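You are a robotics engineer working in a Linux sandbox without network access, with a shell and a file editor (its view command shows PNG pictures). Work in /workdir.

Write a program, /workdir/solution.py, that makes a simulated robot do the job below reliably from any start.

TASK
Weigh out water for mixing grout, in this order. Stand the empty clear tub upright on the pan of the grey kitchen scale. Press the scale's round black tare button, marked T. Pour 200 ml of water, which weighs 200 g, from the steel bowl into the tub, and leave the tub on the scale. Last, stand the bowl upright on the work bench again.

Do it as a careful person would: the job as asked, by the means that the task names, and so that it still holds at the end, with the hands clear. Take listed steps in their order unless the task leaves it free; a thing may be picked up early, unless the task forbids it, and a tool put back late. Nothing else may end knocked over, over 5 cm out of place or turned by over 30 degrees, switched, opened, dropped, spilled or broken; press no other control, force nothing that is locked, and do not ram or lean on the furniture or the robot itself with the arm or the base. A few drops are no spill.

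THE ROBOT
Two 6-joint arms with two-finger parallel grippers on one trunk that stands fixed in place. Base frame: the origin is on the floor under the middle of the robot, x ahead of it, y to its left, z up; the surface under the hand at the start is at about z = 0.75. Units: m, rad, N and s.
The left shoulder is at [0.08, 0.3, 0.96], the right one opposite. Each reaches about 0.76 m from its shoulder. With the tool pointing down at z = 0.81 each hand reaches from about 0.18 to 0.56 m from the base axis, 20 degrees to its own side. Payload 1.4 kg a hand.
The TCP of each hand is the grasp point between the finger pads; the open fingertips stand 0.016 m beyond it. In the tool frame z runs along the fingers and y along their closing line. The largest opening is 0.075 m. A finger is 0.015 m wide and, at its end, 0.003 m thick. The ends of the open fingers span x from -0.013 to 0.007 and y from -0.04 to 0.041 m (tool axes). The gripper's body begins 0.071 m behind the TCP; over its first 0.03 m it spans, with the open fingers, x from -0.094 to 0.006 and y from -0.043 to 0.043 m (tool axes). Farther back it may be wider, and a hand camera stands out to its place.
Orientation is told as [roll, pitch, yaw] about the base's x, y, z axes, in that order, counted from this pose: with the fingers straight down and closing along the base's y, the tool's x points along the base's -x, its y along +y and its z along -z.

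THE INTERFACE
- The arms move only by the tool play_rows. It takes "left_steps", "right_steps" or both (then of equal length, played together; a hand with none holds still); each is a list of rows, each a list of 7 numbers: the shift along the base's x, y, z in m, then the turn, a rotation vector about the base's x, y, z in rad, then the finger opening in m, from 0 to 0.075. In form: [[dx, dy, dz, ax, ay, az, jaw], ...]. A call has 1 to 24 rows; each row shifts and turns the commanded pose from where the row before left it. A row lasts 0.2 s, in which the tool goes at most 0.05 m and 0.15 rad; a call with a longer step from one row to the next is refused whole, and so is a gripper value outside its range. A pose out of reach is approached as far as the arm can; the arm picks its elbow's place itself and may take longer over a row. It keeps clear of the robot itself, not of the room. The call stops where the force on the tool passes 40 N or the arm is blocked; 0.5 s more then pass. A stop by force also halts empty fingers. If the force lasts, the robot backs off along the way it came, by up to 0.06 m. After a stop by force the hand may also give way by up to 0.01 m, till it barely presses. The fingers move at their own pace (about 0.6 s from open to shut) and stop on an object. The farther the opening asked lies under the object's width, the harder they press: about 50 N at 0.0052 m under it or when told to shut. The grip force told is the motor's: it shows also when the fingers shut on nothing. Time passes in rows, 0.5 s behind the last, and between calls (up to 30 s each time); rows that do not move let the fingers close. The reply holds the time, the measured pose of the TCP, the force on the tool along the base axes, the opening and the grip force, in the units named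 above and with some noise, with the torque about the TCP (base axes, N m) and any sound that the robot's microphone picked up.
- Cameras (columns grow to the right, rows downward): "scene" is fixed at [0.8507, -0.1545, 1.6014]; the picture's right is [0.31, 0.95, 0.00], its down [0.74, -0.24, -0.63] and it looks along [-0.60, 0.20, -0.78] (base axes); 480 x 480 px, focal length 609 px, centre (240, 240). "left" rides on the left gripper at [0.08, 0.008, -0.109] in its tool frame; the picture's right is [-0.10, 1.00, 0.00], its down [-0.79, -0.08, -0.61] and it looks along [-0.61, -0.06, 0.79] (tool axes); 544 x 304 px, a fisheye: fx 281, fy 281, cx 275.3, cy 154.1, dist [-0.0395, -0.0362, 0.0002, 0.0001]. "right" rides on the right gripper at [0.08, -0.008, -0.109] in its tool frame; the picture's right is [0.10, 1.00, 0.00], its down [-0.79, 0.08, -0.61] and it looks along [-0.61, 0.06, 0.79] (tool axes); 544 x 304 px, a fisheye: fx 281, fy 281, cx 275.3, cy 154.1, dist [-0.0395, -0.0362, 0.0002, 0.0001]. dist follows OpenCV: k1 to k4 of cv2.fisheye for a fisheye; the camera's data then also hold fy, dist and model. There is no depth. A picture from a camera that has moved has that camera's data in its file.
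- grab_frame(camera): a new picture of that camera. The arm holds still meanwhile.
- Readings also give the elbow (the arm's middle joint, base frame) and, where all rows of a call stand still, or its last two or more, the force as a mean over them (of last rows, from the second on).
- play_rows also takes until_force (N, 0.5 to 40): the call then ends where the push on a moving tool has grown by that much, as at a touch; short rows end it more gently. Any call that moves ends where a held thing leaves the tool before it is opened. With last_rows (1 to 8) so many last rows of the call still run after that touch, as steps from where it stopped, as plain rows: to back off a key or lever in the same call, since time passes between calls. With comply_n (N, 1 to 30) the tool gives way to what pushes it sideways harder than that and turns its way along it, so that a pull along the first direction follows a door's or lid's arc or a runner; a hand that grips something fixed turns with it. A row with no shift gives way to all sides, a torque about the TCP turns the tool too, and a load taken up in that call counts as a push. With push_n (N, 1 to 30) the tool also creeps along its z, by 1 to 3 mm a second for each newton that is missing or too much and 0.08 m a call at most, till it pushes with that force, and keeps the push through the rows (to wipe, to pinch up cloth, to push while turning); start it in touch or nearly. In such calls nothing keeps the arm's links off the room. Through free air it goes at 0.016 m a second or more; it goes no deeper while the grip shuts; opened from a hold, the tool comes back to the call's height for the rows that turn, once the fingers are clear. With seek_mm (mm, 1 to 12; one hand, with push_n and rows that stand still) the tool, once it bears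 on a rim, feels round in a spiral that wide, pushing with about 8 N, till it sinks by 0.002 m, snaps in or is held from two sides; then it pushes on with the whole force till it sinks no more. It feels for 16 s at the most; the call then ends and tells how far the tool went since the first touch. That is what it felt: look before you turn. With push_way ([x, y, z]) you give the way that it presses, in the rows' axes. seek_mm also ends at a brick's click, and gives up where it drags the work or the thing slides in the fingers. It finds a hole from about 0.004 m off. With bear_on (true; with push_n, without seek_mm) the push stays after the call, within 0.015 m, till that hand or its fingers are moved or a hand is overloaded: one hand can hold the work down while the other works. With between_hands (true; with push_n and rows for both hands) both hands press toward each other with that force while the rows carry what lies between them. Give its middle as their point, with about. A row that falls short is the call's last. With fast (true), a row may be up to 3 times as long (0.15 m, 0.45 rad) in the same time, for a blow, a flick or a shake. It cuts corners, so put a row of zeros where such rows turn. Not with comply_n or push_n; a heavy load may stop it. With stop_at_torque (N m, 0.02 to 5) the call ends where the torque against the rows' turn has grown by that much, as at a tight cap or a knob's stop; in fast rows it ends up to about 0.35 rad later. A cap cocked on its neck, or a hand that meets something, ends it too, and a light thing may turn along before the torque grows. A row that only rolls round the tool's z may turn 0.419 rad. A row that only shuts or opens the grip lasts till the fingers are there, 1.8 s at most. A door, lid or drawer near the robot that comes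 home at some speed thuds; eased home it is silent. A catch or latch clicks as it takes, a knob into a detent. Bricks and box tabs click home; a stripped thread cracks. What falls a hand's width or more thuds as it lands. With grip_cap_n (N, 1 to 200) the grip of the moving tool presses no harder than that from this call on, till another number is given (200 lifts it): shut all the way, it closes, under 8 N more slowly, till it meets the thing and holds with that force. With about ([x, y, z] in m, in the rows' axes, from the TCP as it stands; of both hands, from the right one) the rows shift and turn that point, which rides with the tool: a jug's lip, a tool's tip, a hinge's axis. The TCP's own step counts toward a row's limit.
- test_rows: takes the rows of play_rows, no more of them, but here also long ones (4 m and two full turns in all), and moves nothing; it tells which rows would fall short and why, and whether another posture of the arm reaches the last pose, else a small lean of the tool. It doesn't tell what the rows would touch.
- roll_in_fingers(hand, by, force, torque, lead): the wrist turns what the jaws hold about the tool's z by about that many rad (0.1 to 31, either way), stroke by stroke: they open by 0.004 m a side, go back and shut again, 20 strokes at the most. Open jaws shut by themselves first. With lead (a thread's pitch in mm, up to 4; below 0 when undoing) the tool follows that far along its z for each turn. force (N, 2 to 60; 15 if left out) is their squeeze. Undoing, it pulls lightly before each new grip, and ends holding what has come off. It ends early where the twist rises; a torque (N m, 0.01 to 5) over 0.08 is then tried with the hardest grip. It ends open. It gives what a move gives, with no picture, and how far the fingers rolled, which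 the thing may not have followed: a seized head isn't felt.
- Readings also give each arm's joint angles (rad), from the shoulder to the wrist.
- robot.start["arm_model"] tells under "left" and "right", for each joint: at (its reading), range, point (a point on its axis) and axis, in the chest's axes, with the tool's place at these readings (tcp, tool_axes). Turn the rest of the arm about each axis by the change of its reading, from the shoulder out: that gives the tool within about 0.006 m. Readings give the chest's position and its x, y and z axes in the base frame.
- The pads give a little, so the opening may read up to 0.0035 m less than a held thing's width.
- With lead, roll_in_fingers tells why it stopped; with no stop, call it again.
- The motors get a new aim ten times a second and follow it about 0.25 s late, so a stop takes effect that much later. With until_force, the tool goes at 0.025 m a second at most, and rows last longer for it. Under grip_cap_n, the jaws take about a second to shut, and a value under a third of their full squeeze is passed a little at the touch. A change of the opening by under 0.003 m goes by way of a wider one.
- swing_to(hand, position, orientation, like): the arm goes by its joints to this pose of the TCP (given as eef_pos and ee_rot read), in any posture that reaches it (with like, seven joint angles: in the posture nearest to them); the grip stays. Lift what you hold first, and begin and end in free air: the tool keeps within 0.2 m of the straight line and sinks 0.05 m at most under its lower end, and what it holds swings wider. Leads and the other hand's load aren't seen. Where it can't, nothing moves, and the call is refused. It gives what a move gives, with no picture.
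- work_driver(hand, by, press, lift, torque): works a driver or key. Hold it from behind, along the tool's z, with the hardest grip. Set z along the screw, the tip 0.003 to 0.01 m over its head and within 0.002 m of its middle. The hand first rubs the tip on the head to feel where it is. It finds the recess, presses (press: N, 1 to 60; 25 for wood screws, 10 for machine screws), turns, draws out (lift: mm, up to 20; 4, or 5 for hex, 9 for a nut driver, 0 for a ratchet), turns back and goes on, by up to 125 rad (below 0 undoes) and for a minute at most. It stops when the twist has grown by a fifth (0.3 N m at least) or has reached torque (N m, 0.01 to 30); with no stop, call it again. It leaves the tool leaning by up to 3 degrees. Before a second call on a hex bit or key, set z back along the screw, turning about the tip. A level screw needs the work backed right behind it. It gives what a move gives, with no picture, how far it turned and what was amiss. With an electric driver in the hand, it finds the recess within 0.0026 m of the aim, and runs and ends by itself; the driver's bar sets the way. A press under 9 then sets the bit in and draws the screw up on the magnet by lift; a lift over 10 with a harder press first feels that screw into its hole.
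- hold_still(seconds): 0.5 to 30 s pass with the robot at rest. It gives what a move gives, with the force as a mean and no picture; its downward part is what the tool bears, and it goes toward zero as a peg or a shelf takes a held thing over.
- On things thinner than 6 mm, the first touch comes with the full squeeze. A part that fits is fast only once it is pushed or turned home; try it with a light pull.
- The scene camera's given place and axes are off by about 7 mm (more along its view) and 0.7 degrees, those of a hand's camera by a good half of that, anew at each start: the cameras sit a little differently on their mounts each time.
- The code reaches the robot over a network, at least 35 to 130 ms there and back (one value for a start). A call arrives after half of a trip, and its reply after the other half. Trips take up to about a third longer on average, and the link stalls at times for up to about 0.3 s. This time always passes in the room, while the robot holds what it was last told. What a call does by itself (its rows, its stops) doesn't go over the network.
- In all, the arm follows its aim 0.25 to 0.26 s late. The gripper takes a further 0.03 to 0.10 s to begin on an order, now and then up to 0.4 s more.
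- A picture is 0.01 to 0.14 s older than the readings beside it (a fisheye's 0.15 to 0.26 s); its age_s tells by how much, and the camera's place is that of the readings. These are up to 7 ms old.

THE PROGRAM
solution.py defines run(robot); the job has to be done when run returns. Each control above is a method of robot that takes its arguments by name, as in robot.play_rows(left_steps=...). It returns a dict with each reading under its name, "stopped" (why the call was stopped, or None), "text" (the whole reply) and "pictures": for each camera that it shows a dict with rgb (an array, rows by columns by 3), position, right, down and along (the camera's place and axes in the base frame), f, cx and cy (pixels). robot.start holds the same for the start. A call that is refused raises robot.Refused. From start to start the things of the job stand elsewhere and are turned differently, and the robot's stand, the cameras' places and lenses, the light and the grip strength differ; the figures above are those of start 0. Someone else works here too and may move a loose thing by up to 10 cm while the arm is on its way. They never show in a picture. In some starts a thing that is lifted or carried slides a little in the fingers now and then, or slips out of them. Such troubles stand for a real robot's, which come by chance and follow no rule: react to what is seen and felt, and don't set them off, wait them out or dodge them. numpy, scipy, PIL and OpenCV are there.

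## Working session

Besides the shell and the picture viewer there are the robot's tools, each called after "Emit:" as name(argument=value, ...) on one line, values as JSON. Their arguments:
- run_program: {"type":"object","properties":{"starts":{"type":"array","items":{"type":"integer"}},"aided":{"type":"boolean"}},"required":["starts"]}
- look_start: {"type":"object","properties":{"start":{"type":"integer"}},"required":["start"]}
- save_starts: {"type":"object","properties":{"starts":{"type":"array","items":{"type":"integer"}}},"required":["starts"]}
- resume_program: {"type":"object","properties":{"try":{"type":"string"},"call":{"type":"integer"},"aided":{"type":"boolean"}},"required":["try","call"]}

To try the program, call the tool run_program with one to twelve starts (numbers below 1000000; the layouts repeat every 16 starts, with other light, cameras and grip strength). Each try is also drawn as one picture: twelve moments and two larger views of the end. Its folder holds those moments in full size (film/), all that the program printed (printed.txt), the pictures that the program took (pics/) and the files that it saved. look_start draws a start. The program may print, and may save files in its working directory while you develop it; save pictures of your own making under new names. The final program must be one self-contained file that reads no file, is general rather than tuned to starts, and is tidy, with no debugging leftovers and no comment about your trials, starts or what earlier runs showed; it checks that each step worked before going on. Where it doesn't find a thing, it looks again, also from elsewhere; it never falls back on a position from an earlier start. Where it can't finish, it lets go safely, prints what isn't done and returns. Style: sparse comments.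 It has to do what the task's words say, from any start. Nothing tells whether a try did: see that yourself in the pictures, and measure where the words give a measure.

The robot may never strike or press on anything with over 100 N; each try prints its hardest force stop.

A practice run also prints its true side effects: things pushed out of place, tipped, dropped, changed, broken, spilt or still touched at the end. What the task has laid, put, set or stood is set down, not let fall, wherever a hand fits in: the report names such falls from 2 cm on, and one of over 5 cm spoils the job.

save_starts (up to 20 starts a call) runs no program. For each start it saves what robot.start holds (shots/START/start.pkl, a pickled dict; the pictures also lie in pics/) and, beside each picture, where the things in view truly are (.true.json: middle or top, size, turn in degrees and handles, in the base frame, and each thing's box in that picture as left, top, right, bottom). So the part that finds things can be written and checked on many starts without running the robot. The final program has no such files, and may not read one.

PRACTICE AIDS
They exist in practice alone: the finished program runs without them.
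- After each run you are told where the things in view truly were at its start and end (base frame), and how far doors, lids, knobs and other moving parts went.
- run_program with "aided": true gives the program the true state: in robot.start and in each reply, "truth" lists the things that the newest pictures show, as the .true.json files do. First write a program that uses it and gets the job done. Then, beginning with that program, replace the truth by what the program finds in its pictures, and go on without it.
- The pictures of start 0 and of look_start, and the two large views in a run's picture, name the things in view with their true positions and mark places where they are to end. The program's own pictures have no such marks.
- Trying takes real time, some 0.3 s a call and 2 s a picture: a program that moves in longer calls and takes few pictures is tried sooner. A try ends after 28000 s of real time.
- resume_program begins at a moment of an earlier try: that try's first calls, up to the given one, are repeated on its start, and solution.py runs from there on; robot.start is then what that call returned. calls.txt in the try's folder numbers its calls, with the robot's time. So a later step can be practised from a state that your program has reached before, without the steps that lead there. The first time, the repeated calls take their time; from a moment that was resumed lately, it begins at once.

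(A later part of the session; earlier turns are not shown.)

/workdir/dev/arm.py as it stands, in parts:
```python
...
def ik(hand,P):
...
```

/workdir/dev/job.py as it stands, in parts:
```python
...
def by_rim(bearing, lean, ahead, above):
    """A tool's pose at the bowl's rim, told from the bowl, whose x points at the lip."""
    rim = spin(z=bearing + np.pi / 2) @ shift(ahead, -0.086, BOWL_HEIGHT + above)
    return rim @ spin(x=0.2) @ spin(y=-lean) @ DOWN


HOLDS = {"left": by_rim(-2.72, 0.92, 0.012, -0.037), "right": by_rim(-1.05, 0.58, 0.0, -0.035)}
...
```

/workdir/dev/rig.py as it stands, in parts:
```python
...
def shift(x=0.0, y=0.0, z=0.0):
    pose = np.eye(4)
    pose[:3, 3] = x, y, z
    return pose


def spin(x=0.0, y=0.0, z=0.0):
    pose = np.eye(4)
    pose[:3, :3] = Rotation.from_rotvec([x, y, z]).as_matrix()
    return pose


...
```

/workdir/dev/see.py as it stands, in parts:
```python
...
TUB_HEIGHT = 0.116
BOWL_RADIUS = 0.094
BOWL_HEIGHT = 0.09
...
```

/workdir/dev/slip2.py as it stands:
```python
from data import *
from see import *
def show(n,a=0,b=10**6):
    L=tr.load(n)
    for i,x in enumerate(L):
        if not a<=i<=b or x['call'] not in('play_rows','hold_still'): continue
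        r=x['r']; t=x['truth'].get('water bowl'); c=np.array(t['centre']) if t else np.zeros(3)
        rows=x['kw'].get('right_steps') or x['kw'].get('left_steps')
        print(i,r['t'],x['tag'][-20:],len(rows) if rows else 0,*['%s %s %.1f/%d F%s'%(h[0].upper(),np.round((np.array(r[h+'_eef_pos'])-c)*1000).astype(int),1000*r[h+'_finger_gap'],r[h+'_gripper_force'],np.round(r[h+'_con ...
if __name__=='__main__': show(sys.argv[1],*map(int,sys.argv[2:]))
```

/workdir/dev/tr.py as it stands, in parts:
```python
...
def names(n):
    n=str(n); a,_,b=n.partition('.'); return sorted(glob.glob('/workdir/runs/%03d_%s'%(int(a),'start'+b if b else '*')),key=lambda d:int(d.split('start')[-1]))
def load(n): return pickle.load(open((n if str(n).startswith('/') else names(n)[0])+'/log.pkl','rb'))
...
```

```bash
cd /workdir/dev; python slip2.py 26.38 60 700 | grep -vE "watch|rise" | cut -c1-170 | head -150
```

```text
60 76.6 finish.work.tare 8 L [  7 460 170] 0.1/40 F[ 0  0 -2] R [ -7 232  41] 0.0/37 F[ 0  0 -2] [ 0.369 -0.323  0.795] 0
61 79.7 finish.work.tare 13 L [  7 460 170] 0.1/39 F[ 0 -1 -1] R [ -6 155 162] 0.0/37 F[-2 -1 -4] [ 0.369 -0.323  0.795] 0
73 90.1 .add_water.take_bowl 19 L [-68 100 139] 60.5/0 F[ 2 -5  2] R [-25 -90 127] 59.4/0 F[-1  1  1] [ 0.369 -0.323  0.795] 0
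74 91.2 .add_water.take_bowl 3 L [-67  98 115] 60.5/0 F[ 0 -1  3] R [-22 -91  99] 59.4/0 F[-2  1  2] [ 0.369 -0.323  0.795] 0
79 93.6 .add_water.take_bowl 5 L [-77  20  73] 60.5/0 F[-2  4  0] R [ -4 -76  81] 59.4/0 F[ 2 -1  0] [ 0.369 -0.323  0.795] 0
80 95.9 .add_water.take_bowl 9 L [-77  14  11] 60.5/0 F[0 2 3] R [ -3 -77  14] 59.4/0 F[0 0 2] [ 0.369 -0.323  0.795] 0
81 96.9 .add_water.take_bowl 1 L [-77  10  11] 24.3/0 F[-1 -1  1] R [ -3 -82  14] 23.8/0 F[0 0 4] [ 0.369 -0.319  0.795] 0
82 97.8 .add_water.take_bowl 1 L [-78   9  11] 15.9/52 F[-1  2  1] R [ -5 -85  14] 15.3/51 F[ 0 -2  2] [ 0.371 -0.317  0.795] 0
83 100.0 work.add_water.carry 8 L [-78  19  16] 13.8/51 F[ 1 -3 -2] R [-11 -82  22] 15.4/52 F[ 0  1 -8] [ 0.365 -0.324  0.808] 4
84 101.4 work.add_water.carry 4 L [-78  18  12] 13.0/51 F[ 2 -7 -3] R [-11 -83  21] 15.2/52 F[ -2   0 -11] [ 0.374 -0.323  0.829] 5
85 104.6 work.add_water.carry 13 L [-78  20  13] 13.0/51 F[ 0  1 -2] R [-12 -82  22] 15.2/52 F[ 0  1 -9] [ 0.341 -0.307  0.963] 6
86 105.4 work.add_water.carry 1 L [-78  20  12] 13.0/51 F[  5 -14   2] R [-12 -83  22] 15.2/52 F[ 4 -2 -2] [ 0.337 -0.305  0.97 ] 7
89 111.5 work.add_water.carry 22 L [-79  -4   9] 13.0/52 F[ 3 -4 -2] R [  9 -88  20] 15.2/51 F[-3 -1 -4] [ 0.369 -0.019  0.977] 6
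90 112.5 work.add_water.carry 2 L [-79  -4   8] 12.9/52 F[ 0  0 -4] R [  9 -89  20] 15.2/51 F[-5  1 -5] [ 0.373 -0.017  0.978] 6
91 116.2 _water.pour.tip.turn 16 L [-66  -8  51] 12.9/51 F[-3  0 -8] R [ 14 -89   6] 15.2/51 F[-7  1 -4] [ 0.366 -0.015  0.967] 22
92 117.2 add_water.pour.carry 2 L [-66  -9  51] 12.9/52 F[-2  1 -7] R [ 14 -89   6] 15.2/52 F[-7  0 -4] [ 0.366 -0.015  0.967] 22
93 118.2 add_water.pour.carry 2 L [-64 -10  53] 12.9/51 F[-3  2 -8] R [ 14 -90   4] 15.2/51 F[2 4 1] [ 0.367 -0.018  0.958] 24
98 119.3 our.trickle.tip.turn 1 L [-62 -11  57] 12.9/52 F[-2  1 -8] R [ 14 -91   7] 14.5/52 F[-4  2  0] [ 0.364 -0.016  0.952] 26
101 120.4 our.trickle.tip.turn 1 L [-62 -11  58] 12.9/51 F[ -4   2 -10] R [ 13 -91   5] 14.2/52 F[-2  1  0] [ 0.367 -0.017  0.953] 27
104 121.3 our.trickle.tip.turn 1 L [-59 -12  60] 12.9/51 F[ -6   4 -10] R [ 14 -92   4] 14.2/51 F[-6  1 -2] [ 0.366 -0.017  0.953] 29
107 122.3 our.trickle.tip.turn 1 L [-59 -13  62] 12.9/51 F[-4  2 -9] R [ 13 -92   3] 14.2/51 F[-7  0 -1] [ 0.368 -0.017  0.952] 31
110 123.2 our.trickle.tip.turn 1 L [-57 -13  64] 12.9/51 F[ -5   3 -10] R [ 14 -91   3] 14.2/52 F[-8  0 -3] [ 0.368 -0.018  0.953] 32
113 124.2 our.trickle.tip.turn 1 L [-56 -13  64] 12.9/51 F[ -5   3 -10] R [ 14 -91   1] 14.2/52 F[-12  -1  -4] [ 0.37  -0.018  0.956] 33
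116 125.2 our.trickle.tip.turn 1 L [-55 -14  65] 12.9/52 F[ -8   6 -12] R [ 14 -92   1] 14.1/52 F[-10  -1  -3] [ 0.37  -0.017  0.958] 33
119 126.1 our.trickle.tip.turn 1 L [-56 -15  65] 12.9/52 F[ -4   4 -11] R [ 14 -92   1] 14.1/52 F[-7  1 -2] [ 0.371 -0.017  0.958] 33
122 127.0 our.trickle.tip.turn 1 L [-54 -14  66] 12.7/52 F[-4  3 -8] R [ 14 -92   1] 14.1/52 F[-8  1 -3] [ 0.37  -0.018  0.959] 34
125 127.9 our.trickle.tip.turn 1 L [-54 -15  67] 12.7/52 F[-10   8 -13] R [ 14 -92   1] 14.1/52 F[-8  0 -2] [ 0.372 -0.018  0.961] 35
128 128.8 our.trickle.tip.turn 1 L [-53 -15  68] 12.7/51 F[ -5   4 -10] R [ 14 -91   0] 14.1/51 F[-10   0  -4] [ 0.372 -0.019  0.963] 36
131 129.7 our.trickle.tip.turn 1 L [-51 -16  69] 12.7/52 F[-7  5 -9] R [ 14 -92  -1] 14.1/51 F[-8  1 -2] [ 0.372 -0.018  0.965] 37
134 130.7 our.trickle.tip.turn 1 L [-51 -15  69] 12.7/52 F[ -6   4 -10] R [ 14 -91  -1] 14.1/52 F[-11  -1  -3] [ 0.373 -0.019  0.966] 37
137 131.6 our.trickle.tip.turn 1 L [-51 -16  71] 12.7/52 F[-5  4 -9] R [ 14 -91  -1] 14.1/52 F[-6  0 -1] [ 0.373 -0.019  0.967] 38
140 132.6 our.trickle.tip.turn 1 L [-50 -17  71] 12.7/51 F[-5  2 -9] R [ 13 -92  -1] 14.1/52 F[-8  0 -3] [ 0.374 -0.019  0.967] 38
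143 133.5 our.trickle.tip.turn 1 L [-50 -17  71] 12.7/52 F[-3  1 -7] R [ 14 -92  -1] 14.1/51 F[-8  1 -2] [ 0.374 -0.019  0.967] 38
146 134.4 our.trickle.tip.turn 1 L [-50 -17  71] 12.7/52 F[-3  2 -8] R [ 14 -92  -1] 14.1/51 F[-8  1 -2] [ 0.374 -0.019  0.967] 38
149 135.4 our.trickle.tip.turn 1 L [-50 -17  71] 12.7/52 F[-4  2 -7] R [ 14 -92  -1] 14.1/51 F[-7  1 -1] [ 0.374 -0.019  0.967] 38
152 136.5 _water.pour.tip.turn 2 L [-54 -14  69] 12.7/51 F[11 -8 -1] R [ 14 -91   4] 14.1/52 F[7 3 2] [ 0.372 -0.02   0.947] 33
153 139.0 .work.add_water.pour 0 L [-56 -12  65] 12.7/52 F[ 3  0 -6] R [ 14 -91   3] 14.1/52 F[3 1 0] [ 0.372 -0.02   0.948] 33
156 140.4 _water.pour.tip.turn 3 L [-51 -16  70] 12.7/51 F[ -8   5 -11] R [ 14 -92  -1] 14.1/52 F[-11  -1  -4] [ 0.373 -0.018  0.967] 37
159 141.3 our.trickle.tip.turn 1 L [-50 -16  72] 12.6/51 F[ 7 -4 -2] R [ 14 -91  -1] 14.1/52 F[-9  0 -2] [ 0.373 -0.018  0.968] 38
162 142.2 our.trickle.tip.turn 1 L [-50 -17  71] 12.7/51 F[ 1 -1 -4] R [ 14 -91  -1] 14.1/52 F[-9  1 -2] [ 0.374 -0.018  0.968] 38
165 143.1 our.trickle.tip.turn 1 L [-49 -16  71] 12.7/51 F[ 3 -3 -3] R [ 14 -92  -1] 14.1/51 F[-10   1  -3] [ 0.373 -0.018  0.969] 38
168 144.1 our.trickle.tip.turn 1 L [-50 -17  71] 12.7/52 F[ 1 -2 -5] R [ 14 -91  -2] 14.1/52 F[-11   1  -3] [ 0.374 -0.018  0.969] 38 left hand out of reach, approached a
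169 146.4 .add_water.pour.turn 9 L [-70  -9  46] 12.8/51 F[ 8 -4 -3] R [ 12 -91   9] 14.0/52 F[3 2 1] [ 0.366 -0.018  0.968] 19
170 148.6 .add_water.pour.turn 8 L [-82  -8  15] 12.4/52 F[ 6 -3 -3] R [  7 -90  20] 14.0/51 F[4 2 4] [ 0.381 -0.02   0.973] 4
171 149.5 r.set_down.<genexpr> 2 L [-82  -6  13] 12.4/51 F[ 5 -3 -4] R [  6 -89  19] 13.9/51 F[2 2 2] [ 0.382 -0.019  0.974] 5
172 150.7 r.set_down.<genexpr> 3 L [-83  -7  10] 12.4/52 F[ 9 -4 -3] R [  6 -89  21] 13.9/52 F[3 3 4] [ 0.381 -0.019  0.97 ] 7
173 156.0 r.set_down.<genexpr> 24 L [-81  18  12] 12.3/52 F[-2  7 -6] R [-14 -83  22] 13.9/52 F[-2  3 -4] [ 0.344 -0.304  0.967] 8
174 156.8 r.set_down.<genexpr> 1 L [-81  18  12] 12.3/52 F[-2  6 -6] R [-14 -83  22] 13.9/51 F[-2  2 -3] [ 0.344 -0.304  0.967] 8
175 157.9 r.set_down.<genexpr> 3 L [-81  15  15] 12.3/52 F[-1  7 -5] R [-11 -84  23] 13.9/52 F[-2 -1 -4] [ 0.336 -0.303  0.964] 7
176 161.5 r.set_down.<genexpr> 15 L [-82  11  16] 12.4/52 F[-2  5 -2] R [-11 -86  20] 13.9/52 F[-3  0  2] [ 0.371 -0.314  0.814] 6
177 162.4 r.set_down.<genexpr> 2 L [-82  12  15] 12.3/51 F[-8 15 -2] R [-11 -86  21] 13.9/52 F[-3  1 -1] [ 0.377 -0.318  0.809] 6
178 165.0 k.add_water.set_down 10 L [-82  13  14] 12.3/52 F[0 2 1] R [-11 -86  17] 13.9/52 F[-5 -2  9] [ 0.378 -0.32   0.798] 6
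179 166.0 k.add_water.set_down 1 L [-92   4  21] 50.5/0 F[-1  4  0] R [-15 -83  14] 49.7/0 F[0 0 3] [ 0.382 -0.319  0.795] 0
201 186.9 .add_water.take_bowl 19 L [-73  93 159] 60.3/0 F[-5 11 -3] R [-28 -84 125] 59.6/0 F[-3  2 -2] [ 0.382 -0.319  0.795] 0
202 188.1 .add_water.take_bowl 3 L [-73  90 133] 60.3/0 F[0 0 2] R [-25 -86  97] 59.6/0 F[1 1 2] [ 0.382 -0.319  0.795] 0
207 190.3 .add_water.take_bowl 5 L [-83   2  95] 60.3/0 F[0 1 1] R [ -4 -75  78] 59.6/0 F[2 0 0] [ 0.382 -0.319  0.795] 0
208 192.7 .add_water.take_bowl 9 L [-82  -1  29] 60.3/0 F[-4  6  1] R [ -1 -76  13] 59.6/0 F[0 0 2] [ 0.382 -0.319  0.795] 0
209 193.8 .add_water.take_bowl 1 L [-77  -7  30] 24.4/0 F[-1  3  1] R [  3 -82  12] 24.0/0 F[-1  1  1] [ 0.378 -0.314  0.795] 0
210 195.0 .add_water.take_bowl 1 L [-77   8  31] 8.3/51 F[-2  4  2] R [-16 -82  10] 15.8/52 F[-2 -3  0] [ 0.395 -0.326  0.796] 2
211 195.9 .add_water.take_bowl 1 L [-92   3  32] 50.2/0 F[0 2 2] R [-13 -73  11] 49.7/0 F[ 0 -1  1] [ 0.394 -0.325  0.795] 0
233 217.4 _bowl_near.take_bowl 6 L [-23 453 196] 0.0/40 F[-3  1 -2] R [-27 -86 123] 59.9/0 F[-5  4 -2] [ 0.394 -0.325  0.795] 0
234 218.6 _bowl_near.take_bowl 3 L [-22 453 196] 0.0/40 F[-4  1 -2] R [-25 -88  98] 59.9/0 F[0 0 1] [ 0.394 -0.325  0.795] 0
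237 220.2 _bowl_near.take_bowl 4 L [-22 453 196] 0.0/40 F[-4  1 -2] R [ -3 -76  79] 59.9/0 F[ 6 -4  1] [ 0.394 -0.325  0.795] 0
238 222.5 _bowl_near.take_bowl 9 L [-22 453 196] 0.0/40 F[-3  1 -2] R [ -2 -77  12] 59.9/0 F[0 0 3] [ 0.394 -0.325  0.795] 0
239 223.5 _bowl_near.take_bowl 1 L [-22 450 196] 0.0/40 F[-2  2 -1] R [ -2 -81  13] 24.2/0 F[ 0 -1  2] [ 0.394 -0.322  0.795] 0
240 224.4 _bowl_near.take_bowl 1 L [-25 444 196] 0.0/39 F[-2  1 -1] R [ -4 -85  13] 15.4/52 F[0 0 2] [ 0.397 -0.317  0.795] 1
241 226.0 draw_bowl_near.carry 5 L [-12 444 194] 0.0/39 F[-4  1 -1] R [ -3 -85  14] 15.3/52 F[-1  0 -7] [ 0.384 -0.316  0.797] 4
242 227.1 draw_bowl_near.carry 3 L [-16 448 184] 0.0/40 F[-3  2 -1] R [ -3 -84  16] 15.3/51 F[ 3 -2 -6] [ 0.388 -0.32   0.807] 3
243 228.5 r.set_down.<genexpr> 4 L [ -2 430 181] 0.0/40 F[-2  1  0] R [ -2 -83  16] 15.3/52 F[ 4 -3 -6] [ 0.374 -0.302  0.81 ] 3
244 229.4 r.set_down.<genexpr> 2 L [ -8 428 179] 0.0/40 F[-2  1 -1] R [ -3 -84  16] 15.3/52 F[ 0  0 -4] [ 0.38  -0.3    0.812] 2
245 232.2 w_bowl_near.set_down 11 L [ -5 424 195] 0.0/40 F[-3  1 -1] R [ -4 -84  13] 15.3/52 F[-2  0  5] [ 0.377 -0.297  0.796] 2
246 234.0 w_bowl_near.set_down 1 L [ -4 426 196] 0.0/40 F[-3  1 -1] R [ -3 -84  14] 50.5/0 F[0 1 1] [ 0.376 -0.298  0.795] 0
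257 245.2 .add_water.take_bowl 19 L [-75  93 156] 60.3/0 F[-6 10 -2] R [-27 -85 126] 60.1/0 F[-1  0  1] [ 0.376 -0.298  0.795] 0
258 246.3 .add_water.take_bowl 3 L [-73  89 132] 60.3/0 F[0 0 1] R [-25 -87  96] 60.1/0 F[0 1 2] [ 0.376 -0.298  0.795] 0
263 248.8 .add_water.take_bowl 6 L [-88 -10  99] 60.3/0 F[-4  9 -1] R [ -5 -76  79] 60.1/0 F[ 3 -3 -1] [ 0.376 -0.298  0.795] 0
264 251.1 .add_water.take_bowl 9 L [-86 -13  31] 60.3/0 F[ 0 -1  1] R [ -2 -77  13] 60.1/0 F[-1 -1  2] [ 0.376 -0.298  0.795] 0
265 252.1 .add_water.take_bowl 1 L [-78 -17  31] 24.5/0 F[0 2 1] R [  2 -82  12] 24.2/0 F[-1 -1  2] [ 0.373 -0.295  0.796] 1
266 253.0 .add_water.take_bowl 1 L [-80  10  38] 8.0/51 F[-1  8  4] R [-23 -80   9] 17.0/52 F[ 0 -7 -1] [ 0.398 -0.317  0.797] 5
267 254.4 .add_water.take_bowl 1 L [-99   2  35] 50.5/0 F[0 2 2] R [-21 -64  12] 49.7/0 F[ 1 -1  1] [ 0.396 -0.314  0.795] 0
289 275.7 .add_water.take_bowl 19 L [-72  90 158] 60.7/0 F[-7 10 -4] R [-29 -85 123] 60.1/0 F[-4  2  0] [ 0.394 -0.314  0.795] 0
290 276.8 .add_water.take_bowl 3 L [-72  89 128] 60.7/0 F[ 2 -2  1] R [-25 -86  96] 60.1/0 F[1 1 1] [ 0.394 -0.314  0.795] 0
295 279.1 .add_water.take_bowl 5 L [-86   2  93] 60.7/0 F[-5 11  1] R [ -4 -76  78] 60.1/0 F[ 4 -1 -1] [ 0.394 -0.314  0.795] 0
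296 281.6 .add_water.take_bowl 10 L [-84  -3  15] 60.7/0 F[0 2 1] R [ -3 -77  13] 60.1/0 F[1 0 2] [ 0.394 -0.314  0.795] 0
297 282.7 .add_water.take_bowl 1 L [-75  -7  17] 23.5/9 F[-3  7  3] R [  2 -81  12] 24.7/0 F[-1  0  2] [ 0.389 -0.311  0.795] 1
298 283.6 .add_water.take_bowl 1 L [-82   6  12] 17.2/52 F[1 3 3] R [-12 -84  11] 15.9/52 F[-3 -5  4] [ 0.404 -0.317  0.797] 5
299 285.8 work.add_water.carry 8 L [-81  17  16] 14.9/51 F[ 0  2 -1] R [-15 -82  18] 15.2/51 F[ 0 -3 -8] [ 0.399 -0.323  0.813] 5
300 286.9 work.add_water.carry 3 L [-81  18  15] 14.8/52 F[ 1  2 -1] R [-14 -81  19] 15.2/52 F[ 0 -2 -9] [ 0.402 -0.325  0.83 ] 6
301 290.1 work.add_water.carry 13 L [-80  19  14] 14.8/51 F[ 1  2 -2] R [-13 -80  19] 15.2/52 F[ 1 -2 -7] [ 0.367 -0.307  0.965] 6
302 290.8 work.add_water.carry 1 L [-81  19  12] 14.5/52 F[ 6 -8  1] R [-14 -80  18] 15.2/51 F[ 4 -3 -3] [ 0.367 -0.306  0.973] 7
305 296.9 work.add_water.carry 21 L [-83   0  12] 12.4/52 F[ 2 -2  0] R [  7 -84  19] 15.2/51 F[-4 -5 -4] [ 0.376 -0.034  0.976] 7
306 297.9 work.add_water.carry 2 L [-84   0  11] 12.4/51 F[ 2 -1 -2] R [  7 -84  19] 15.2/51 F[-6 -4 -4] [ 0.383 -0.03   0.978] 7
307 301.8 _water.pour.tip.turn 16 L [-66  -7  56] 12.5/52 F[ 5  0 -2] R [ 14 -88   3] 15.2/51 F[-2 -2 -1] [ 0.367 -0.022  0.965] 22
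308 302.8 add_water.pour.carry 2 L [-66  -7  56] 12.5/51 F[ 2  2 -4] R [ 14 -88   3] 15.2/51 F[-6 -2 -3] [ 0.367 -0.022  0.965] 22
309 303.9 add_water.pour.carry 3 L [-65  -4  58] 12.5/52 F[-6  6 -8] R [ 13 -87   4] 15.2/52 F[2 0 1] [ 0.372 -0.03   0.953] 23
314 305.2 our.trickle.tip.turn 1 L [-65  -5  58] 12.5/51 F[-2  4 -5] R [ 13 -87   3] 15.2/52 F[-7 -2 -1] [ 0.372 -0.03   0.952] 24
317 306.2 our.trickle.tip.turn 1 L [-64  -5  58] 12.4/51 F[-2  4 -6] R [ 12 -87   4] 15.2/51 F[-7 -1  0] [ 0.373 -0.031  0.952] 24
320 307.1 our.trickle.tip.turn 1 L [-64  -5  60] 12.4/51 F[-6  7 -7] R [ 12 -87   4] 15.2/52 F[-9 -1 -2] [ 0.373 -0.031  0.95 ] 24
323 308.1 our.trickle.tip.turn 1 L [-64  -5  60] 12.4/51 F[-3  5 -6] R [ 12 -87   3] 15.2/52 F[-6 -1  0] [ 0.373 -0.031  0.95 ] 25
326 309.1 our.trickle.tip.turn 1 L [-63  -6  61] 12.5/52 F[-3  4 -6] R [ 13 -88   3] 15.2/52 F[-8 -2 -2] [ 0.373 -0.03   0.949] 25
329 310.0 our.trickle.tip.turn 1 L [-63  -6  61] 12.4/52 F[-2  4 -6] R [ 13 -88   2] 15.2/52 F[-8 -2 -2] [ 0.373 -0.03   0.949] 26
332 311.0 our.trickle.tip.turn 1 L [-63  -6  62] 12.4/51 F[-2  4 -6] R [ 12 -88   3] 15.2/52 F[-8 -2 -3] [ 0.374 -0.03   0.948] 26
335 311.9 our.trickle.tip.turn 1 L [-63  -6  62] 12.4/51 F[-3  5 -7] R [ 12 -88   2] 15.2/51 F[-8 -2 -2] [ 0.374 -0.03   0.949] 26
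338 312.9 our.trickle.tip.turn 1 L [-61  -6  64] 12.4/52 F[-3  5 -8] R [ 13 -87   3] 15.2/52 F[-1  1  0] [ 0.374 -0.03   0.949] 27
341 313.9 our.trickle.tip.turn 1 L [-61  -6  64] 12.4/51 F[-2  5 -7] R [ 13 -87   2] 15.2/51 F[-9 -1 -3] [ 0.374 -0.03   0.949] 27
344 314.9 our.trickle.tip.turn 1 L [-61  -7  64] 12.4/51 F[-1  3 -7] R [ 12 -88   2] 15.2/51 F[-8 -2 -3] [ 0.374 -0.029  0.949] 28
347 315.8 our.trickle.tip.turn 1 L [-61  -6  65] 12.4/52 F[-2  4 -7] R [ 12 -87   1] 15.2/52 F[-13  -2  -4] [ 0.375 -0.03   0.949] 28
350 316.8 our.trickle.tip.turn 1 L [-60  -6  66] 12.4/51 F[-5  8 -9] R [ 12 -87   1] 15.2/52 F[-6 -2  0] [ 0.375 -0.03   0.949] 28
353 317.8 our.trickle.tip.turn 1 L [-59  -7  66] 12.4/52 F[-3  6 -8] R [ 13 -88   2] 15.2/52 F[-7 -1  0] [ 0.375 -0.029  0.948] 29
356 318.7 our.trickle.tip.turn 1 L [-59  -6  66] 12.4/52 F[-6  6 -9] R [ 12 -87   1] 15.2/51 F[-9 -3 -2] [ 0.375 -0.03   0.948] 29
359 319.7 our.trickle.tip.turn 1 L [-59  -6  67] 12.4/51 F[-3  6 -7] R [ 12 -87   1] 15.2/51 F[-7  0 -2] [ 0.375 -0.03   0.948] 30
362 320.7 our.trickle.tip.turn 1 L [-58  -8  67] 12.4/52 F[-2  4 -7] R [ 12 -88  -1] 15.2/52 F[-13  -2  -3] [ 0.375 -0.029  0.949] 30
365 321.6 our.trickle.tip.turn 1 L [-58  -7  68] 12.4/52 F[-3  6 -7] R [ 12 -87  -1] 15.2/52 F[-10  -2  -3] [ 0.376 -0.03   0.949] 31
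368 322.6 our.trickle.tip.turn 1 L [-57  -8  69] 12.4/52 F[ -6   8 -10] R [ 13 -88   0] 15.2/52 F[-8 -4 -1] [ 0.375 -0.03   0.949] 31
371 323.5 our.trickle.tip.turn 1 L [-56  -7  69] 12.4/51 F[-2  3 -7] R [ 12 -87  -1] 15.2/52 F[-10  -3  -1] [ 0.375 -0.031  0.95 ] 32
374 324.5 our.trickle.tip.turn 1 L [-57  -8  70] 12.4/52 F[-2  4 -7] R [ 11 -88   0] 15.2/51 F[-9 -3 -2] [ 0.377 -0.03   0.952] 32
377 325.4 our.trickle.tip.turn 1 L [-56  -8  70] 12.4/52 F[-4  8 -7] R [ 12 -87  -1] 15.2/51 F[-8 -1 -2] [ 0.376 -0.03   0.953] 32
380 326.3 our.trickle.tip.turn 1 L [-55  -8  70] 12.4/51 F[ -5   8 -10] R [ 12 -88  -1] 15.2/52 F[-9 -3 -2] [ 0.376 -0.03   0.954] 33
383 327.3 our.trickle.tip.turn 1 L [-55  -8  71] 12.4/52 F[-1  6 -8] R [ 13 -87  -1] 15.2/52 F[-8 -2 -2] [ 0.376 -0.03   0.954] 33
386 328.2 our.trickle.tip.turn 1 L [-55  -8  71] 12.4/52 F[-5  6 -9] R [ 12 -88  -1] 15.2/51 F[-12  -3  -3] [ 0.377 -0.031  0.955] 33
389 329.2 our.trickle.tip.turn 1 L [-54  -8  72] 12.4/51 F[ -7   8 -11] R [ 12 -87  -2] 15.2/51 F[-6 -1 -2] [ 0.377 -0.031  0.956] 34
392 330.1 our.trickle.tip.turn 1 L [-54  -9  72] 12.4/52 F[-3  5 -9] R [ 12 -87  -2] 15.2/52 F[-9 -2 -3] [ 0.378 -0.031  0.957] 34
395 331.0 our.trickle.tip.turn 1 L [-53  -9  73] 12.4/51 F[ -3   6 -10] R [ 12 -87  -3] 15.2/51 F[-10  -4  -2] [ 0.378 -0.031  0.958] 34
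398 331.9 our.trickle.tip.turn 1 L [-53 -10  74] 12.4/51 F[ -8   8 -10] R [ 12 -88  -3] 15.2/52 F[-12  -4  -4] [ 0.378 -0.03   0.958] 35
401 332.9 our.trickle.tip.turn 1 L [-52 -10  74] 12.4/52 F[-4  6 -8] R [ 12 -87  -3] 15.2/51 F[-4 -2 -2] [ 0.378 -0.031  0.959] 36
404 333.8 our.trickle.tip.turn 1 L [-51 -10  74] 12.4/52 F[-5  6 -9] R [ 12 -87  -3] 15.2/51 F[-12  -3  -3] [ 0.378 -0.031  0.961] 36
407 334.8 our.trickle.tip.turn 1 L [-51 -10  76] 12.4/52 F[ -7   7 -10] R [ 12 -88  -3] 15.2/51 F[-8 -2  0] [ 0.378 -0.031  0.961] 36
410 335.7 our.trickle.tip.turn 1 L [-50 -10  75] 12.4/51 F[-3  4 -7] R [ 12 -87  -4] 15.2/52 F[-9 -2 -2] [ 0.379 -0.032  0.962] 37
413 336.6 our.trickle.tip.turn 1 L [-50 -11  76] 12.4/51 F[ -8   8 -11] R [ 11 -88  -4] 15.2/51 F[-9 -2 -3] [ 0.38  -0.031  0.962] 37
416 337.6 our.trickle.tip.turn 1 L [-49 -11  77] 12.4/52 F[ 6  0 -3] R [ 12 -88  -4] 15.2/52 F[-6 -1  0] [ 0.38  -0.031  0.963] 37
419 338.7 our.trickle.tip.turn 1 L [-49 -11  78] 12.4/52 F[-10   9 -11] R [ 11 -88  -4] 15.2/52 F[-10  -3  -3] [ 0.381 -0.031  0.964] 38
422 339.7 our.trickle.tip.turn 1 L [-48 -11  78] 12.4/51 F[ 0  3 -6] R [ 12 -87  -4] 15.2/51 F[-9 -2 -2] [ 0.38  -0.031  0.964] 38
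425 340.7 our.trickle.tip.turn 1 L [-48 -11  78] 12.4/52 F[ 0  4 -6] R [ 12 -87  -4] 15.2/51 F[-1  0  1] [ 0.381 -0.031  0.964] 38 left hand out of reach, approached as f
426 342.9 .add_water.pour.turn 8 L [-71  -2  50] 12.4/51 F[ 9  0 -2] R [ 10 -86   8] 15.2/51 F[ 4 -2  1] [ 0.37  -0.034  0.957] 17
427 345.1 .add_water.pour.turn 8 L [-84   2  17] 12.4/51 F[ 8 -4 -2] R [  6 -85  21] 15.2/52 F[-2 -2 -1] [ 0.384 -0.039  0.957] 6
428 346.0 r.set_down.<genexpr> 2 L [-85   3  16] 12.4/51 F[ 6  0 -3] R [  4 -84  21] 15.2/52 F[1 0 0] [ 0.38  -0.043  0.958] 6
429 347.5 r.set_down.<genexpr> 4 L [-85   2  11] 12.3/52 F[ 7  2 -3] R [  5 -85  21] 15.2/52 F[-3 -1  0] [ 0.381 -0.037  0.966] 9
430 352.8 r.set_down.<genexpr> 24 L [-82  28  10] 12.2/52 F[-3 12 -6] R [-16 -79  21] 15.2/52 F[-2 -1 -3] [ 0.377 -0.305  0.97 ] 11
431 354.0 r.set_down.<genexpr> 3 L [-83  25  14] 12.3/52 F[ 3  2 -1] R [-13 -80  23] 15.2/52 F[-4  0 -6] [ 0.366 -0.309  0.969] 10
432 357.6 r.set_down.<genexpr> 15 L [-83  23  15] 12.3/52 F[-1  8 -1] R [-12 -81  22] 15.2/51 F[ 0 -3  0] [ 0.402 -0.325  0.817] 10
433 358.3 r.set_down.<genexpr> 1 L [-83  24  14] 12.2/52 F[-7 17 -1] R [-13 -81  22] 15.2/51 F[-4 -1  1] [ 0.407 -0.327  0.813] 10
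434 361.3 k.add_water.set_down 12 L [-85  20  10] 12.1/51 F[2 4 3] R [-11 -82  17] 15.4/51 F[-6 -6 10] [ 0.408 -0.327  0.8  ] 10
435 362.4 k.add_water.set_down 1 L [-93  12  17] 50.3/0 F[-1  5  2] R [ -4 -66  10] 50.6/0 F[ 1 -2  0] [ 0.399 -0.329  0.795] 0
457 381.2 _bowl_near.take_bowl 6 L [-32 453 198] 0.0/34 F[-5  2 -2] R [-26 -84 121] 60.0/0 F[-4  3 -1] [ 0.393 -0.333  0.795] 0
458 382.4 _bowl_near.take_bowl 3 L [-32 453 198] 0.0/35 F[-4  1 -2] R [-20 -88  93] 60.0/0 F[-1  1  1] [ 0.393 -0.333  0.795] 0
461 384.0 _bowl_near.take_bowl 4 L [-32 453 198] 0.0/35 F[-3  2 -2] R [  0 -73  75] 60.0/0 F[ 5 -2  1] [ 0.393 -0.333  0.795] 0
462 386.4 _bowl_near.take_bowl 9 L [-32 453 198] 0.0/35 F[-2  1  0] R [  1 -74  10] 60.0/0 F[ 0 -1  2] [ 0.393 -0.333  0.795] 0
463 387.3 _bowl_near.take_bowl 1 L [-33 447 198] 0.0/34 F[-3  1 -1] R [  1 -81  10] 24.0/0 F[ 0 -2  1] [ 0.394 -0.327  0.795] 0
464 388.2 _bowl_near.take_bowl 1 L [-38 441 197] 0.0/34 F[-3  1 -2] R [ -3 -84  10] 15.5/51 F[0 0 4] [ 0.399 -0.321  0.796] 1
465 389.8 draw_bowl_near.carry 5 L [-26 441 196] 0.0/35 F[-2  1  0] R [ -2 -84  13] 15.5/52 F[ 0  1 -6] [ 0.387 -0.321  0.797] 4
466 391.0 draw_bowl_near.carry 3 L [-30 444 189] 0.0/35 F[-2  0 -2] R [ -1 -84  14] 15.5/52 F[ 1  0 -6] [ 0.391 -0.324  0.805] 4
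```

```bash
cd /workdir/dev; cat arm.py; cat t31.py | head -60; python - <<'EOF'
import tr,numpy as np
L=tr.load('26.38'); m=L[0]['r']['arm_model']['left']
print([j['range'] for j in m['joints']] if 'joints' in m else m)
for d in tr.names(26)+tr.names(24):
    L=tr.load(d); P=[x for x in L if x['call']=='play_rows' and 'trickle' in x['tag']]
    if not P: continue
    x=max(P,key=lambda x:x['truth']['water bowl']['tilt'])
    print(d[14:],x['truth']['kitchen scale']['centre'][:2],x['truth']['water bowl']['tilt'],np.round(x['r']['left_joint angles'],2),np.round(x['r']['right_joint angles'],2))
EOF
```

```text
"""closed-form IK and rough clearances (development only)"""
import sys; sys.path.insert(0,'/workdir/dev')
import numpy as np, itertools
from rig import *
L1,L2,L3=np.hypot(0.1189,0.2357),np.hypot(0.2422,0.0704),0.0738
A1=np.arctan2(0.2357,0.1189)+0.467; A2=np.arctan2(-0.0704,0.2422)+0.467+1.627
RG=np.array([[-2.58,3.02],[-1.536,2.059],[0.035+0.2,3.054],[-1.536,1.536],[0.035,3.107],[-2.059,2.059]])
def ik(hand,P):
    P=np.asarray(P).reshape(-1,4,4); X,Y,Z,T=P[:,:3,0],P[:,:3,1],P[:,:3,2],P[:,:3,3]
    W=T-0.1668*Z-0.043*X; B=np.array([0.06,0.3 if hand=='left' else -0.3,0.96]); d=W-B
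    yaw=np.arctan2(d[:,1],d[:,0]); e=np.c_[np.cos(yaw),np.sin(yaw),0*yaw]; n=np.c_[-e[:,1],e[:,0],0*yaw]
    zn=(Z*n).sum(1); u=Z-zn[:,None]*n; u/=np.linalg.norm(u,axis=1)[:,None]
    J4=W-L3*u; S=B+0.02*e; r=((J4-S)*e).sum(1); h=J4[:,2]-0.96; D=np.hypot(r,h)
    c=(D*D-L1*L1-L2*L2)/(2*L1*L2); bend=np.where(c<1,np.arccos(np.clip(c,-1,1)),-(D-L1-L2)*10)
    b=np.maximum(bend,0); a1=np.arctan2(h,r)+np.arctan2(L2*np.sin(b),L1+L2*np.cos(b)); a2=a1-bend
    q2=A1-a1; q3=A2-a2-q2; au=np.arctan2(u[:,2],(u*e).sum(1)); au=np.where(au>np.pi/2,au-2*np.pi,au); q4=(0.467+1.627+1.0418)-(au+np.pi/2)-q2-q3
    q5=np.pi/2+np.arcsin(zn); a5=np.cross(u,n); q6=np.arctan2((np.cross(a5,-X)*-Z).sum(1),(a5*-X).sum(1))
    q=np.c_[-yaw,q2,q3,q4,q5,q6]; E=S+L1*(np.cos(a1)[:,None]*e+np.sin(a1)[:,None]*[0,0,1])
    return q,np.minimum(q-RG[:,0],RG[:,1]-q).min(1),dict(W=W,J4=J4,E=E,a5=a5)
def hull(g):
    pts=[]
    for s in(1,-1):
        for t in(0,.25,.5,.75,1):
            for x in np.linspace(-0.013-0.081*t,0.007,2+int(t*3)): pts.append((x,s*(g/2+0.003+0.028*t),0.016-0.064*t,0.0))
        for x in(-0.094,-0.044,0.006): pts+=[(x,s*max(0.043,g/2+0.031),-0.07,0.0),(x,s*0.043,-0.1,0.0)]
    pts+=[(-0.094,0,-0.085,0),(-0.043,0,-0.115,0.032),(-0.043,0,-0.167,0.04),(0.08,0,-0.109,0.02),(0.045,0,-0.118,0.01),(0.01,0,-0.125,0.012)]
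    return np.array(pts)
def balls(hand,P,g=0.014):
    P=np.asarray(P).reshape(-1,4,4); q,m,k=ik(hand,P); H=hull(g)
    c=np.einsum('nij,kj->nki',P[:,:3,:3],H[:,:3])+P[:,None,:3,3]
    more=[k['W']+0.05*k['a5'],k['J4']]+[k['J4']+(k['E']-k['J4'])*t for t in(.25,.5,.75,1)]
    return np.concatenate([c,np.stack(more,1)],1),np.r_[H[:,3],0.04,0.045,0.03,0.03,0.035,0.045],q,m
def boxd(c,mid,half,rad=0.0):
    d=np.abs(c-mid)-half; xy=np.linalg.norm(np.maximum(d[...,:2]+rad,0),axis=-1)-rad+np.minimum((d[...,:2]+rad).max(-1),0)
    return np.hypot(np.maximum(xy,0),np.maximum(d[...,2],0))+np.minimum(np.maximum(xy,d[...,2]),0)
def clear(c,r,scale):
    tub=boxd(c,np.array([scale[0]+0.018,scale[1],0.826]),np.array([0.088,0.085,0.058]),0.03)
    bar=np.minimum(boxd(c,np.array([0.05,0,0.838]),np.array([0.12,0.45,0.027])),np.hypot(c[...,0]+0.02,c[...,1])-0.03)
    return (tub-r).min(1),(bar-r).min(1)
def hold(az,chi,lean,roll=0.3,depth=0.025):
    """chi +1: bowl on the hand's left; -1: on its right. Pose told from the bowl's base."""
    return spin(z=az+chi*np.pi/2)@shift(0,-chi*0.087,0.09-depth)@spin(x=chi*roll)@spin(y=-lean)@DOWN
def pouring(scale,psi,tilt,off=(-0.015,0),low=0.05):
    return shift(scale[0]+0.018,scale[1],0.884)@spin(z=psi)@shift(*off,max(low,0.12-0.1*tilt))@spin(y=tilt)@shift(-0.094,0,-0.09)
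def camera(hand):
    s=1 if hand=='left' else -1; C=np.eye(4); C[:3]=np.column_stack([(-0.1*s,1,0),(-0.79,-0.08*s,-0.61),(-0.61,-0.06*s,0.79),(0.08,0.008*s,-0.109)]); return C
def sees(hand,P,bowl,scale):
    """margin in px inside the picture, clearance of the sight lines from the bowl, distance"""
    C=P@camera(hand); pts=np.array([(scale[0]-0.086+a,scale[1]+b,0.768) for a in(-0.012,0.012) for b in(-0.03,0.03)])
    l=place(np.linalg.inv(C),pts); rr=np.hypot(l[:,0],l[:,1]); th=np.arctan2(rr,l[:,2]); th=th*(1-0.0395*th**2-0.0362*th**4); u=281*th*l[:,0]/rr; v=281*th*l[:,1]/rr
    px=min((230-np.abs(u)).min(),(v+154).min(),(-35-v+np.maximum(np.abs(u)-30,0)*0.8).min())
    line=C[:3,3]+(pts-C[:3,3])[:,None]*np.linspace(0,1,40)[:,None]; lb=place(np.linalg.inv(bowl),line.reshape(-1,3))
    d=np.where(lb[:,2]<0.09,np.linalg.norm(lb-[0,0,0.09],axis=1)-0.093,np.hypot(np.maximum(np.hypot(lb[:,0],lb[:,1])-0.094,0),lb[:,2]-0.09)).min()
    return px,d,np.linalg.norm(l.mean(0))
if __name__=='__main__':
    import tr,data
    for x in tr.load('13.24')[::40]:
        if 'right_eef_pos' in x['r']:
            for h in HANDS: print(np.round(ik(h,data.tool(x['r'],h))[0][0],2),np.delete(x['r'][h+'_joint angles'],2))
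from arm import *
import job, see
SC=[(0.42,-0.02),(0.42,-0.07),(0.47,-0.02),(0.47,-0.07),(0.52,-0.02),(0.52,-0.07)]
J=job.Job.__new__(job.Job)
T=(0,0.3,0.5,0.6,0.7,0.76,0.82)
HR=up=shift(z=0.007)@job.HOLDS['right']; HL=shift(z=0.007)@job.HOLDS['left']
for s in SC:
    J.tub=shift(s[0]+0.016,s[1],0.768)
    B=np.array([J.pouring(t) for t in T])
    cl,r,ql,ml=balls('left',B@HL); cr,r,qr,mr=balls('right',B@HR)
    vis=np.array([sees('right',b@HR,b,s) for b in B[2:]])
    print(s,'jl',np.round(ml,2),' jr',np.round(mr,2),'px',np.round(vis[:,0]),'los',np.round(vis[:,1]*1000),'tub %.3f'%min(clear(cl,r,s)[0].min(),clear(cr,r,s)[0].min()))
    home=shift(max(0.378,s[0]-0.105)+0.015,s[1]-0.25,0.75)@spin(z=-0.55)
    W=np.array(divide(home,[shift(z=0.04)@home,shift(-0.04,0.02,0.17)@home,shift(z=0.01)@J.pouring(0)],0.03,0.1))
    cl,r,ql,ml=balls('left',W@HL); cr,r,qr,mr=balls('right',W@HR); print('    way: jl %.2f jr %.2f'%(ml.min(),mr.min()),np.round([min(x) for x in clear(cl,r,s)+clear(cr,r,s)],3))
{'at': [0.00506, 0.45937, 0.0, 1.60692, 1.09031, 1.57795, -0.00506], 'range': [[-2.58309, 3.01942], [-1.53589, 2.05949], [0.0, 0.0], [0.03491, 3.05433], [-1.53589, 1.53589], [0.03491, 3.10669], [-2.05949, 2.05949]], 'point': [[0.06, 0.3, -0.0409], [0.08, 0.2999, 0.0], [0.08, 0.2999, 0.0], [0.1971, 0.2993, 0.2366], [0.4411, 0.2981, 0.1729], [0.4795, 0.2979, 0.0983], [0.4395, 0.2983, 0.0636]], 'axis': [[0.0, 0.0, -1.0], [0.005, 1.0, 0.0], [0.0, 0.0, 0.0], [0.005, 1.0, 0.0], [0.005, 1.0, 0.0], [0.9999, -0.005, -0.0151], [0.0151, -0.0072, 0.9999]], 'slides': [False, False, False, False, False, False, False], 'tcp': [0.3935, 0.2997, -0.0667], 'tool_axes': [[-0.9998, 0.0102, 0.0151], [0.0103, 0.9999, 0.0071], [-0.0151, 0.0072, -0.9999]]}
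026_start3 [0.42, -0.02] 39 [ 0.71  0.21  0.    1.48  1.22  0.91 -0.57] [0.49 0.34 0.   1.61 0.99 1.13 0.56]
026_start24 [0.42, -0.02] 39 [ 0.72  0.26  0.    1.45  1.25  0.92 -0.51] [0.46 0.34 0.   1.59 1.08 1.15 0.65]
026_start38 [0.47, -0.07] 38 [ 0.7   0.67  0.    0.77  1.53  0.91 -0.45] [0.29 0.56 0.   1.26 1.33 1.09 0.31]
026_start47 [0.42, -0.02] 39 [ 0.68  0.28  0.    1.42  1.3   0.84 -0.64] [0.47 0.32 0.   1.66 0.96 1.13 0.55]
026_start52 [0.52, -0.02] 39 [ 0.65  0.52  0.    1.07  1.17  0.92 -0.48] [0.35 0.82 0.   0.84 1.43 1.15 0.3 ]
026_start53 [0.47, -0.07] 39 [ 0.75  0.57  0.    0.94  1.39  0.93 -0.4 ] [0.29 0.53 0.   1.31 1.25 1.09 0.28]
026_start54 [0.47, -0.07] 39 [ 0.7   0.54  0.    1.03  1.37  0.89 -0.48] [0.31 0.5  0.   1.39 1.22 1.08 0.33]
026_start55 [0.47, -0.07] 40 [ 0.75  0.45  0.    1.17  1.16  0.89 -0.4 ] [0.31 0.52 0.   1.36 1.21 1.13 0.35]
024_start38 [0.47, -0.07] 38 [ 0.69  0.8   0.    0.59  1.56  0.84 -0.41] [0.26 0.75 0.   1.03 1.59 1.07 0.28]
024_start39 [0.47, -0.07] 39 [ 0.79  0.61  0.    0.94  1.23  0.98 -0.35] [0.28 0.52 0.   1.35 1.23 1.18 0.32]
024_start40 [0.42, -0.02] 39 [ 0.69  0.22  0.    1.5   1.25  0.9  -0.55] [0.47 0.37 0.   1.58 1.04 1.09 0.61]
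024_start41 [0.42, -0.07] 39 [ 0.79  0.33  0.    1.39  1.11  0.89 -0.49] [0.36 0.32 0.   1.7  0.98 1.07 0.41]
024_start43 [0.42, -0.02] 39 [ 0.71  0.22  0.    1.52  1.18  0.9  -0.55] [0.49 0.33 0.   1.64 1.01 1.15 0.63]
024_start45 [0.42, -0.07] 39 [ 0.82  0.32  0.    1.38  1.13  0.93 -0.42] [0.36 0.24 0.   1.74 1.06 1.15 0.46]
024_start46 [0.47, -0.07] 39 [ 0.74  0.5   0.    1.17  1.16  0.94 -0.44] [0.31 0.52 0.   1.47 1.07 1.08 0.34]
024_start48 [0.42, -0.07] 39 [ 0.83  0.44  0.    1.2   1.18  0.96 -0.39] [0.31 0.35 0.   1.65 1.05 1.08 0.42]
024_start49 [0.42, -0.02] 39 [ 0.72  0.27  0.    1.43  1.2   0.96 -0.53] [0.48 0.4  0.   1.6  0.98 1.13 0.61]
024_start50 [0.42, -0.02] 39 [ 0.72  0.25  0.    1.42  1.32  0.9  -0.58] [0.48 0.33 0.   1.63 1.03 1.14 0.6 ]
024_start51 [0.42, -0.02] 39 [ 0.75  0.23  0.    1.5   1.15  0.88 -0.52] [0.47 0.28 0.   1.72 1.   1.13 0.6 ]
```

```bash
cd /workdir/dev; cat > t42.py <<'EOF'
from arm import *
import job, see
from job import *
SC=[(0.42,-0.02),(0.42,-0.07),(0.47,-0.02),(0.47,-0.07),(0.52,-0.02),(0.52,-0.07)]
def pouring(s,tilt,back=-0.025,dturn=0,side=0.004):
    tub=shift(s[0]+0.018,s[1],0.768)
    turn = np.interp(tub[0, 3], (0.44, 0.54), (-0.38, -0.22))+dturn
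    height = TUB_HEIGHT + max(0.052, 0.13 - 0.115 * tilt)
    return shift(*tub[:3, 3]) @ spin(z=turn) @ shift(back, side, height) @ spin(y=tilt) @ shift(-BOWL_RADIUS, 0, -BOWL_HEIGHT)
def margins(tp,trot,HL=HOLDS['left'],HR=HOLDS['right'],**k):
    out=[]
    for s in SC:
        r=[]
        for h,H in(('left',HL),('right',HR)):
            P=pouring(s,tp,**k)@H; P[:3,:3]=(pouring(s,trot,**k)@H)[:3,:3]; P[2,3]+=0.02
            q,m,_=ik(h,P); r.append('%5.2f'%m[0])
        out.append('/'.join(r))
    return '  '.join(out)
print(SC)
for tp,trot in((0.7,0.7),(0.8,0.8),(0.9,0.9),(0.8,0.7),(0.9,0.7),(0.9,0.62)): print(tp,trot,margins(tp,trot))
print('back',margins(0.8,0.8,back=-0.035))
for d in(-0.15,0.15): print('turn',d,margins(0.8,0.8,dturn=d))
print('lean1.02',margins(0.8,0.8,HL=by_rim(-2.72,1.02,0.014,-0.037),HR=by_rim(-1.05,0.68,0,-0.035)))
print('bearing',margins(0.8,0.8,HL=by_rim(-2.55,0.92,0.014,-0.037),HR=by_rim(-0.9,0.58,0,-0.035)))
print('bearing',margins(0.8,0.8,HL=by_rim(-2.9,0.92,0.014,-0.037),HR=by_rim(-1.2,0.58,0,-0.035)))
EOF
python t42.py
```

```text
[(0.42, -0.02), (0.42, -0.07), (0.47, -0.02), (0.47, -0.07), (0.52, -0.02), (0.52, -0.07)]
0.7 0.7  0.30/ 0.53   0.36/ 0.48   0.27/ 0.35   0.30/ 0.32   0.21/ 0.07   0.18/ 0.06
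0.8 0.8  0.11/ 0.44   0.14/ 0.38   0.04/ 0.23   0.02/ 0.19  -0.14/-0.19  -0.30/-0.14
0.9 0.9 -0.12/ 0.34  -0.13/ 0.27  -0.30/ 0.09  -0.46/ 0.05  -0.60/-0.50  -0.68/-0.49
0.8 0.7  0.23/ 0.51   0.27/ 0.45   0.18/ 0.33   0.19/ 0.29   0.09/ 0.03  -0.09/ 0.03
0.9 0.7  0.14/ 0.48   0.17/ 0.43   0.08/ 0.30   0.05/ 0.26  -0.13/-0.02  -0.27/-0.01
0.9 0.62  0.24/ 0.53   0.28/ 0.49   0.20/ 0.37   0.20/ 0.34   0.09/ 0.12  -0.10/ 0.12
back  0.13/ 0.46   0.17/ 0.40   0.08/ 0.26   0.08/ 0.22  -0.04/-0.08  -0.23/-0.07
turn -0.15 -0.12/ 0.58  -0.09/ 0.52  -0.20/ 0.39  -0.29/ 0.35  -0.51/ 0.11  -0.58/ 0.09
turn 0.15  0.31/ 0.29   0.34/ 0.24   0.26/ 0.04   0.24/ 0.02   0.13/-0.56  -0.08/-0.53
lean1.02  0.27/ 0.55   0.34/ 0.49   0.23/ 0.38   0.27/ 0.33   0.17/ 0.10   0.13/ 0.08
bearing  0.19/ 0.48   0.19/ 0.40   0.11/ 0.23   0.03/ 0.18  -0.18/-0.33  -0.32/-0.26
bearing -0.05/ 0.38   0.03/ 0.34  -0.11/ 0.20  -0.08/ 0.17  -0.36/-0.14  -0.39/-0.10
```

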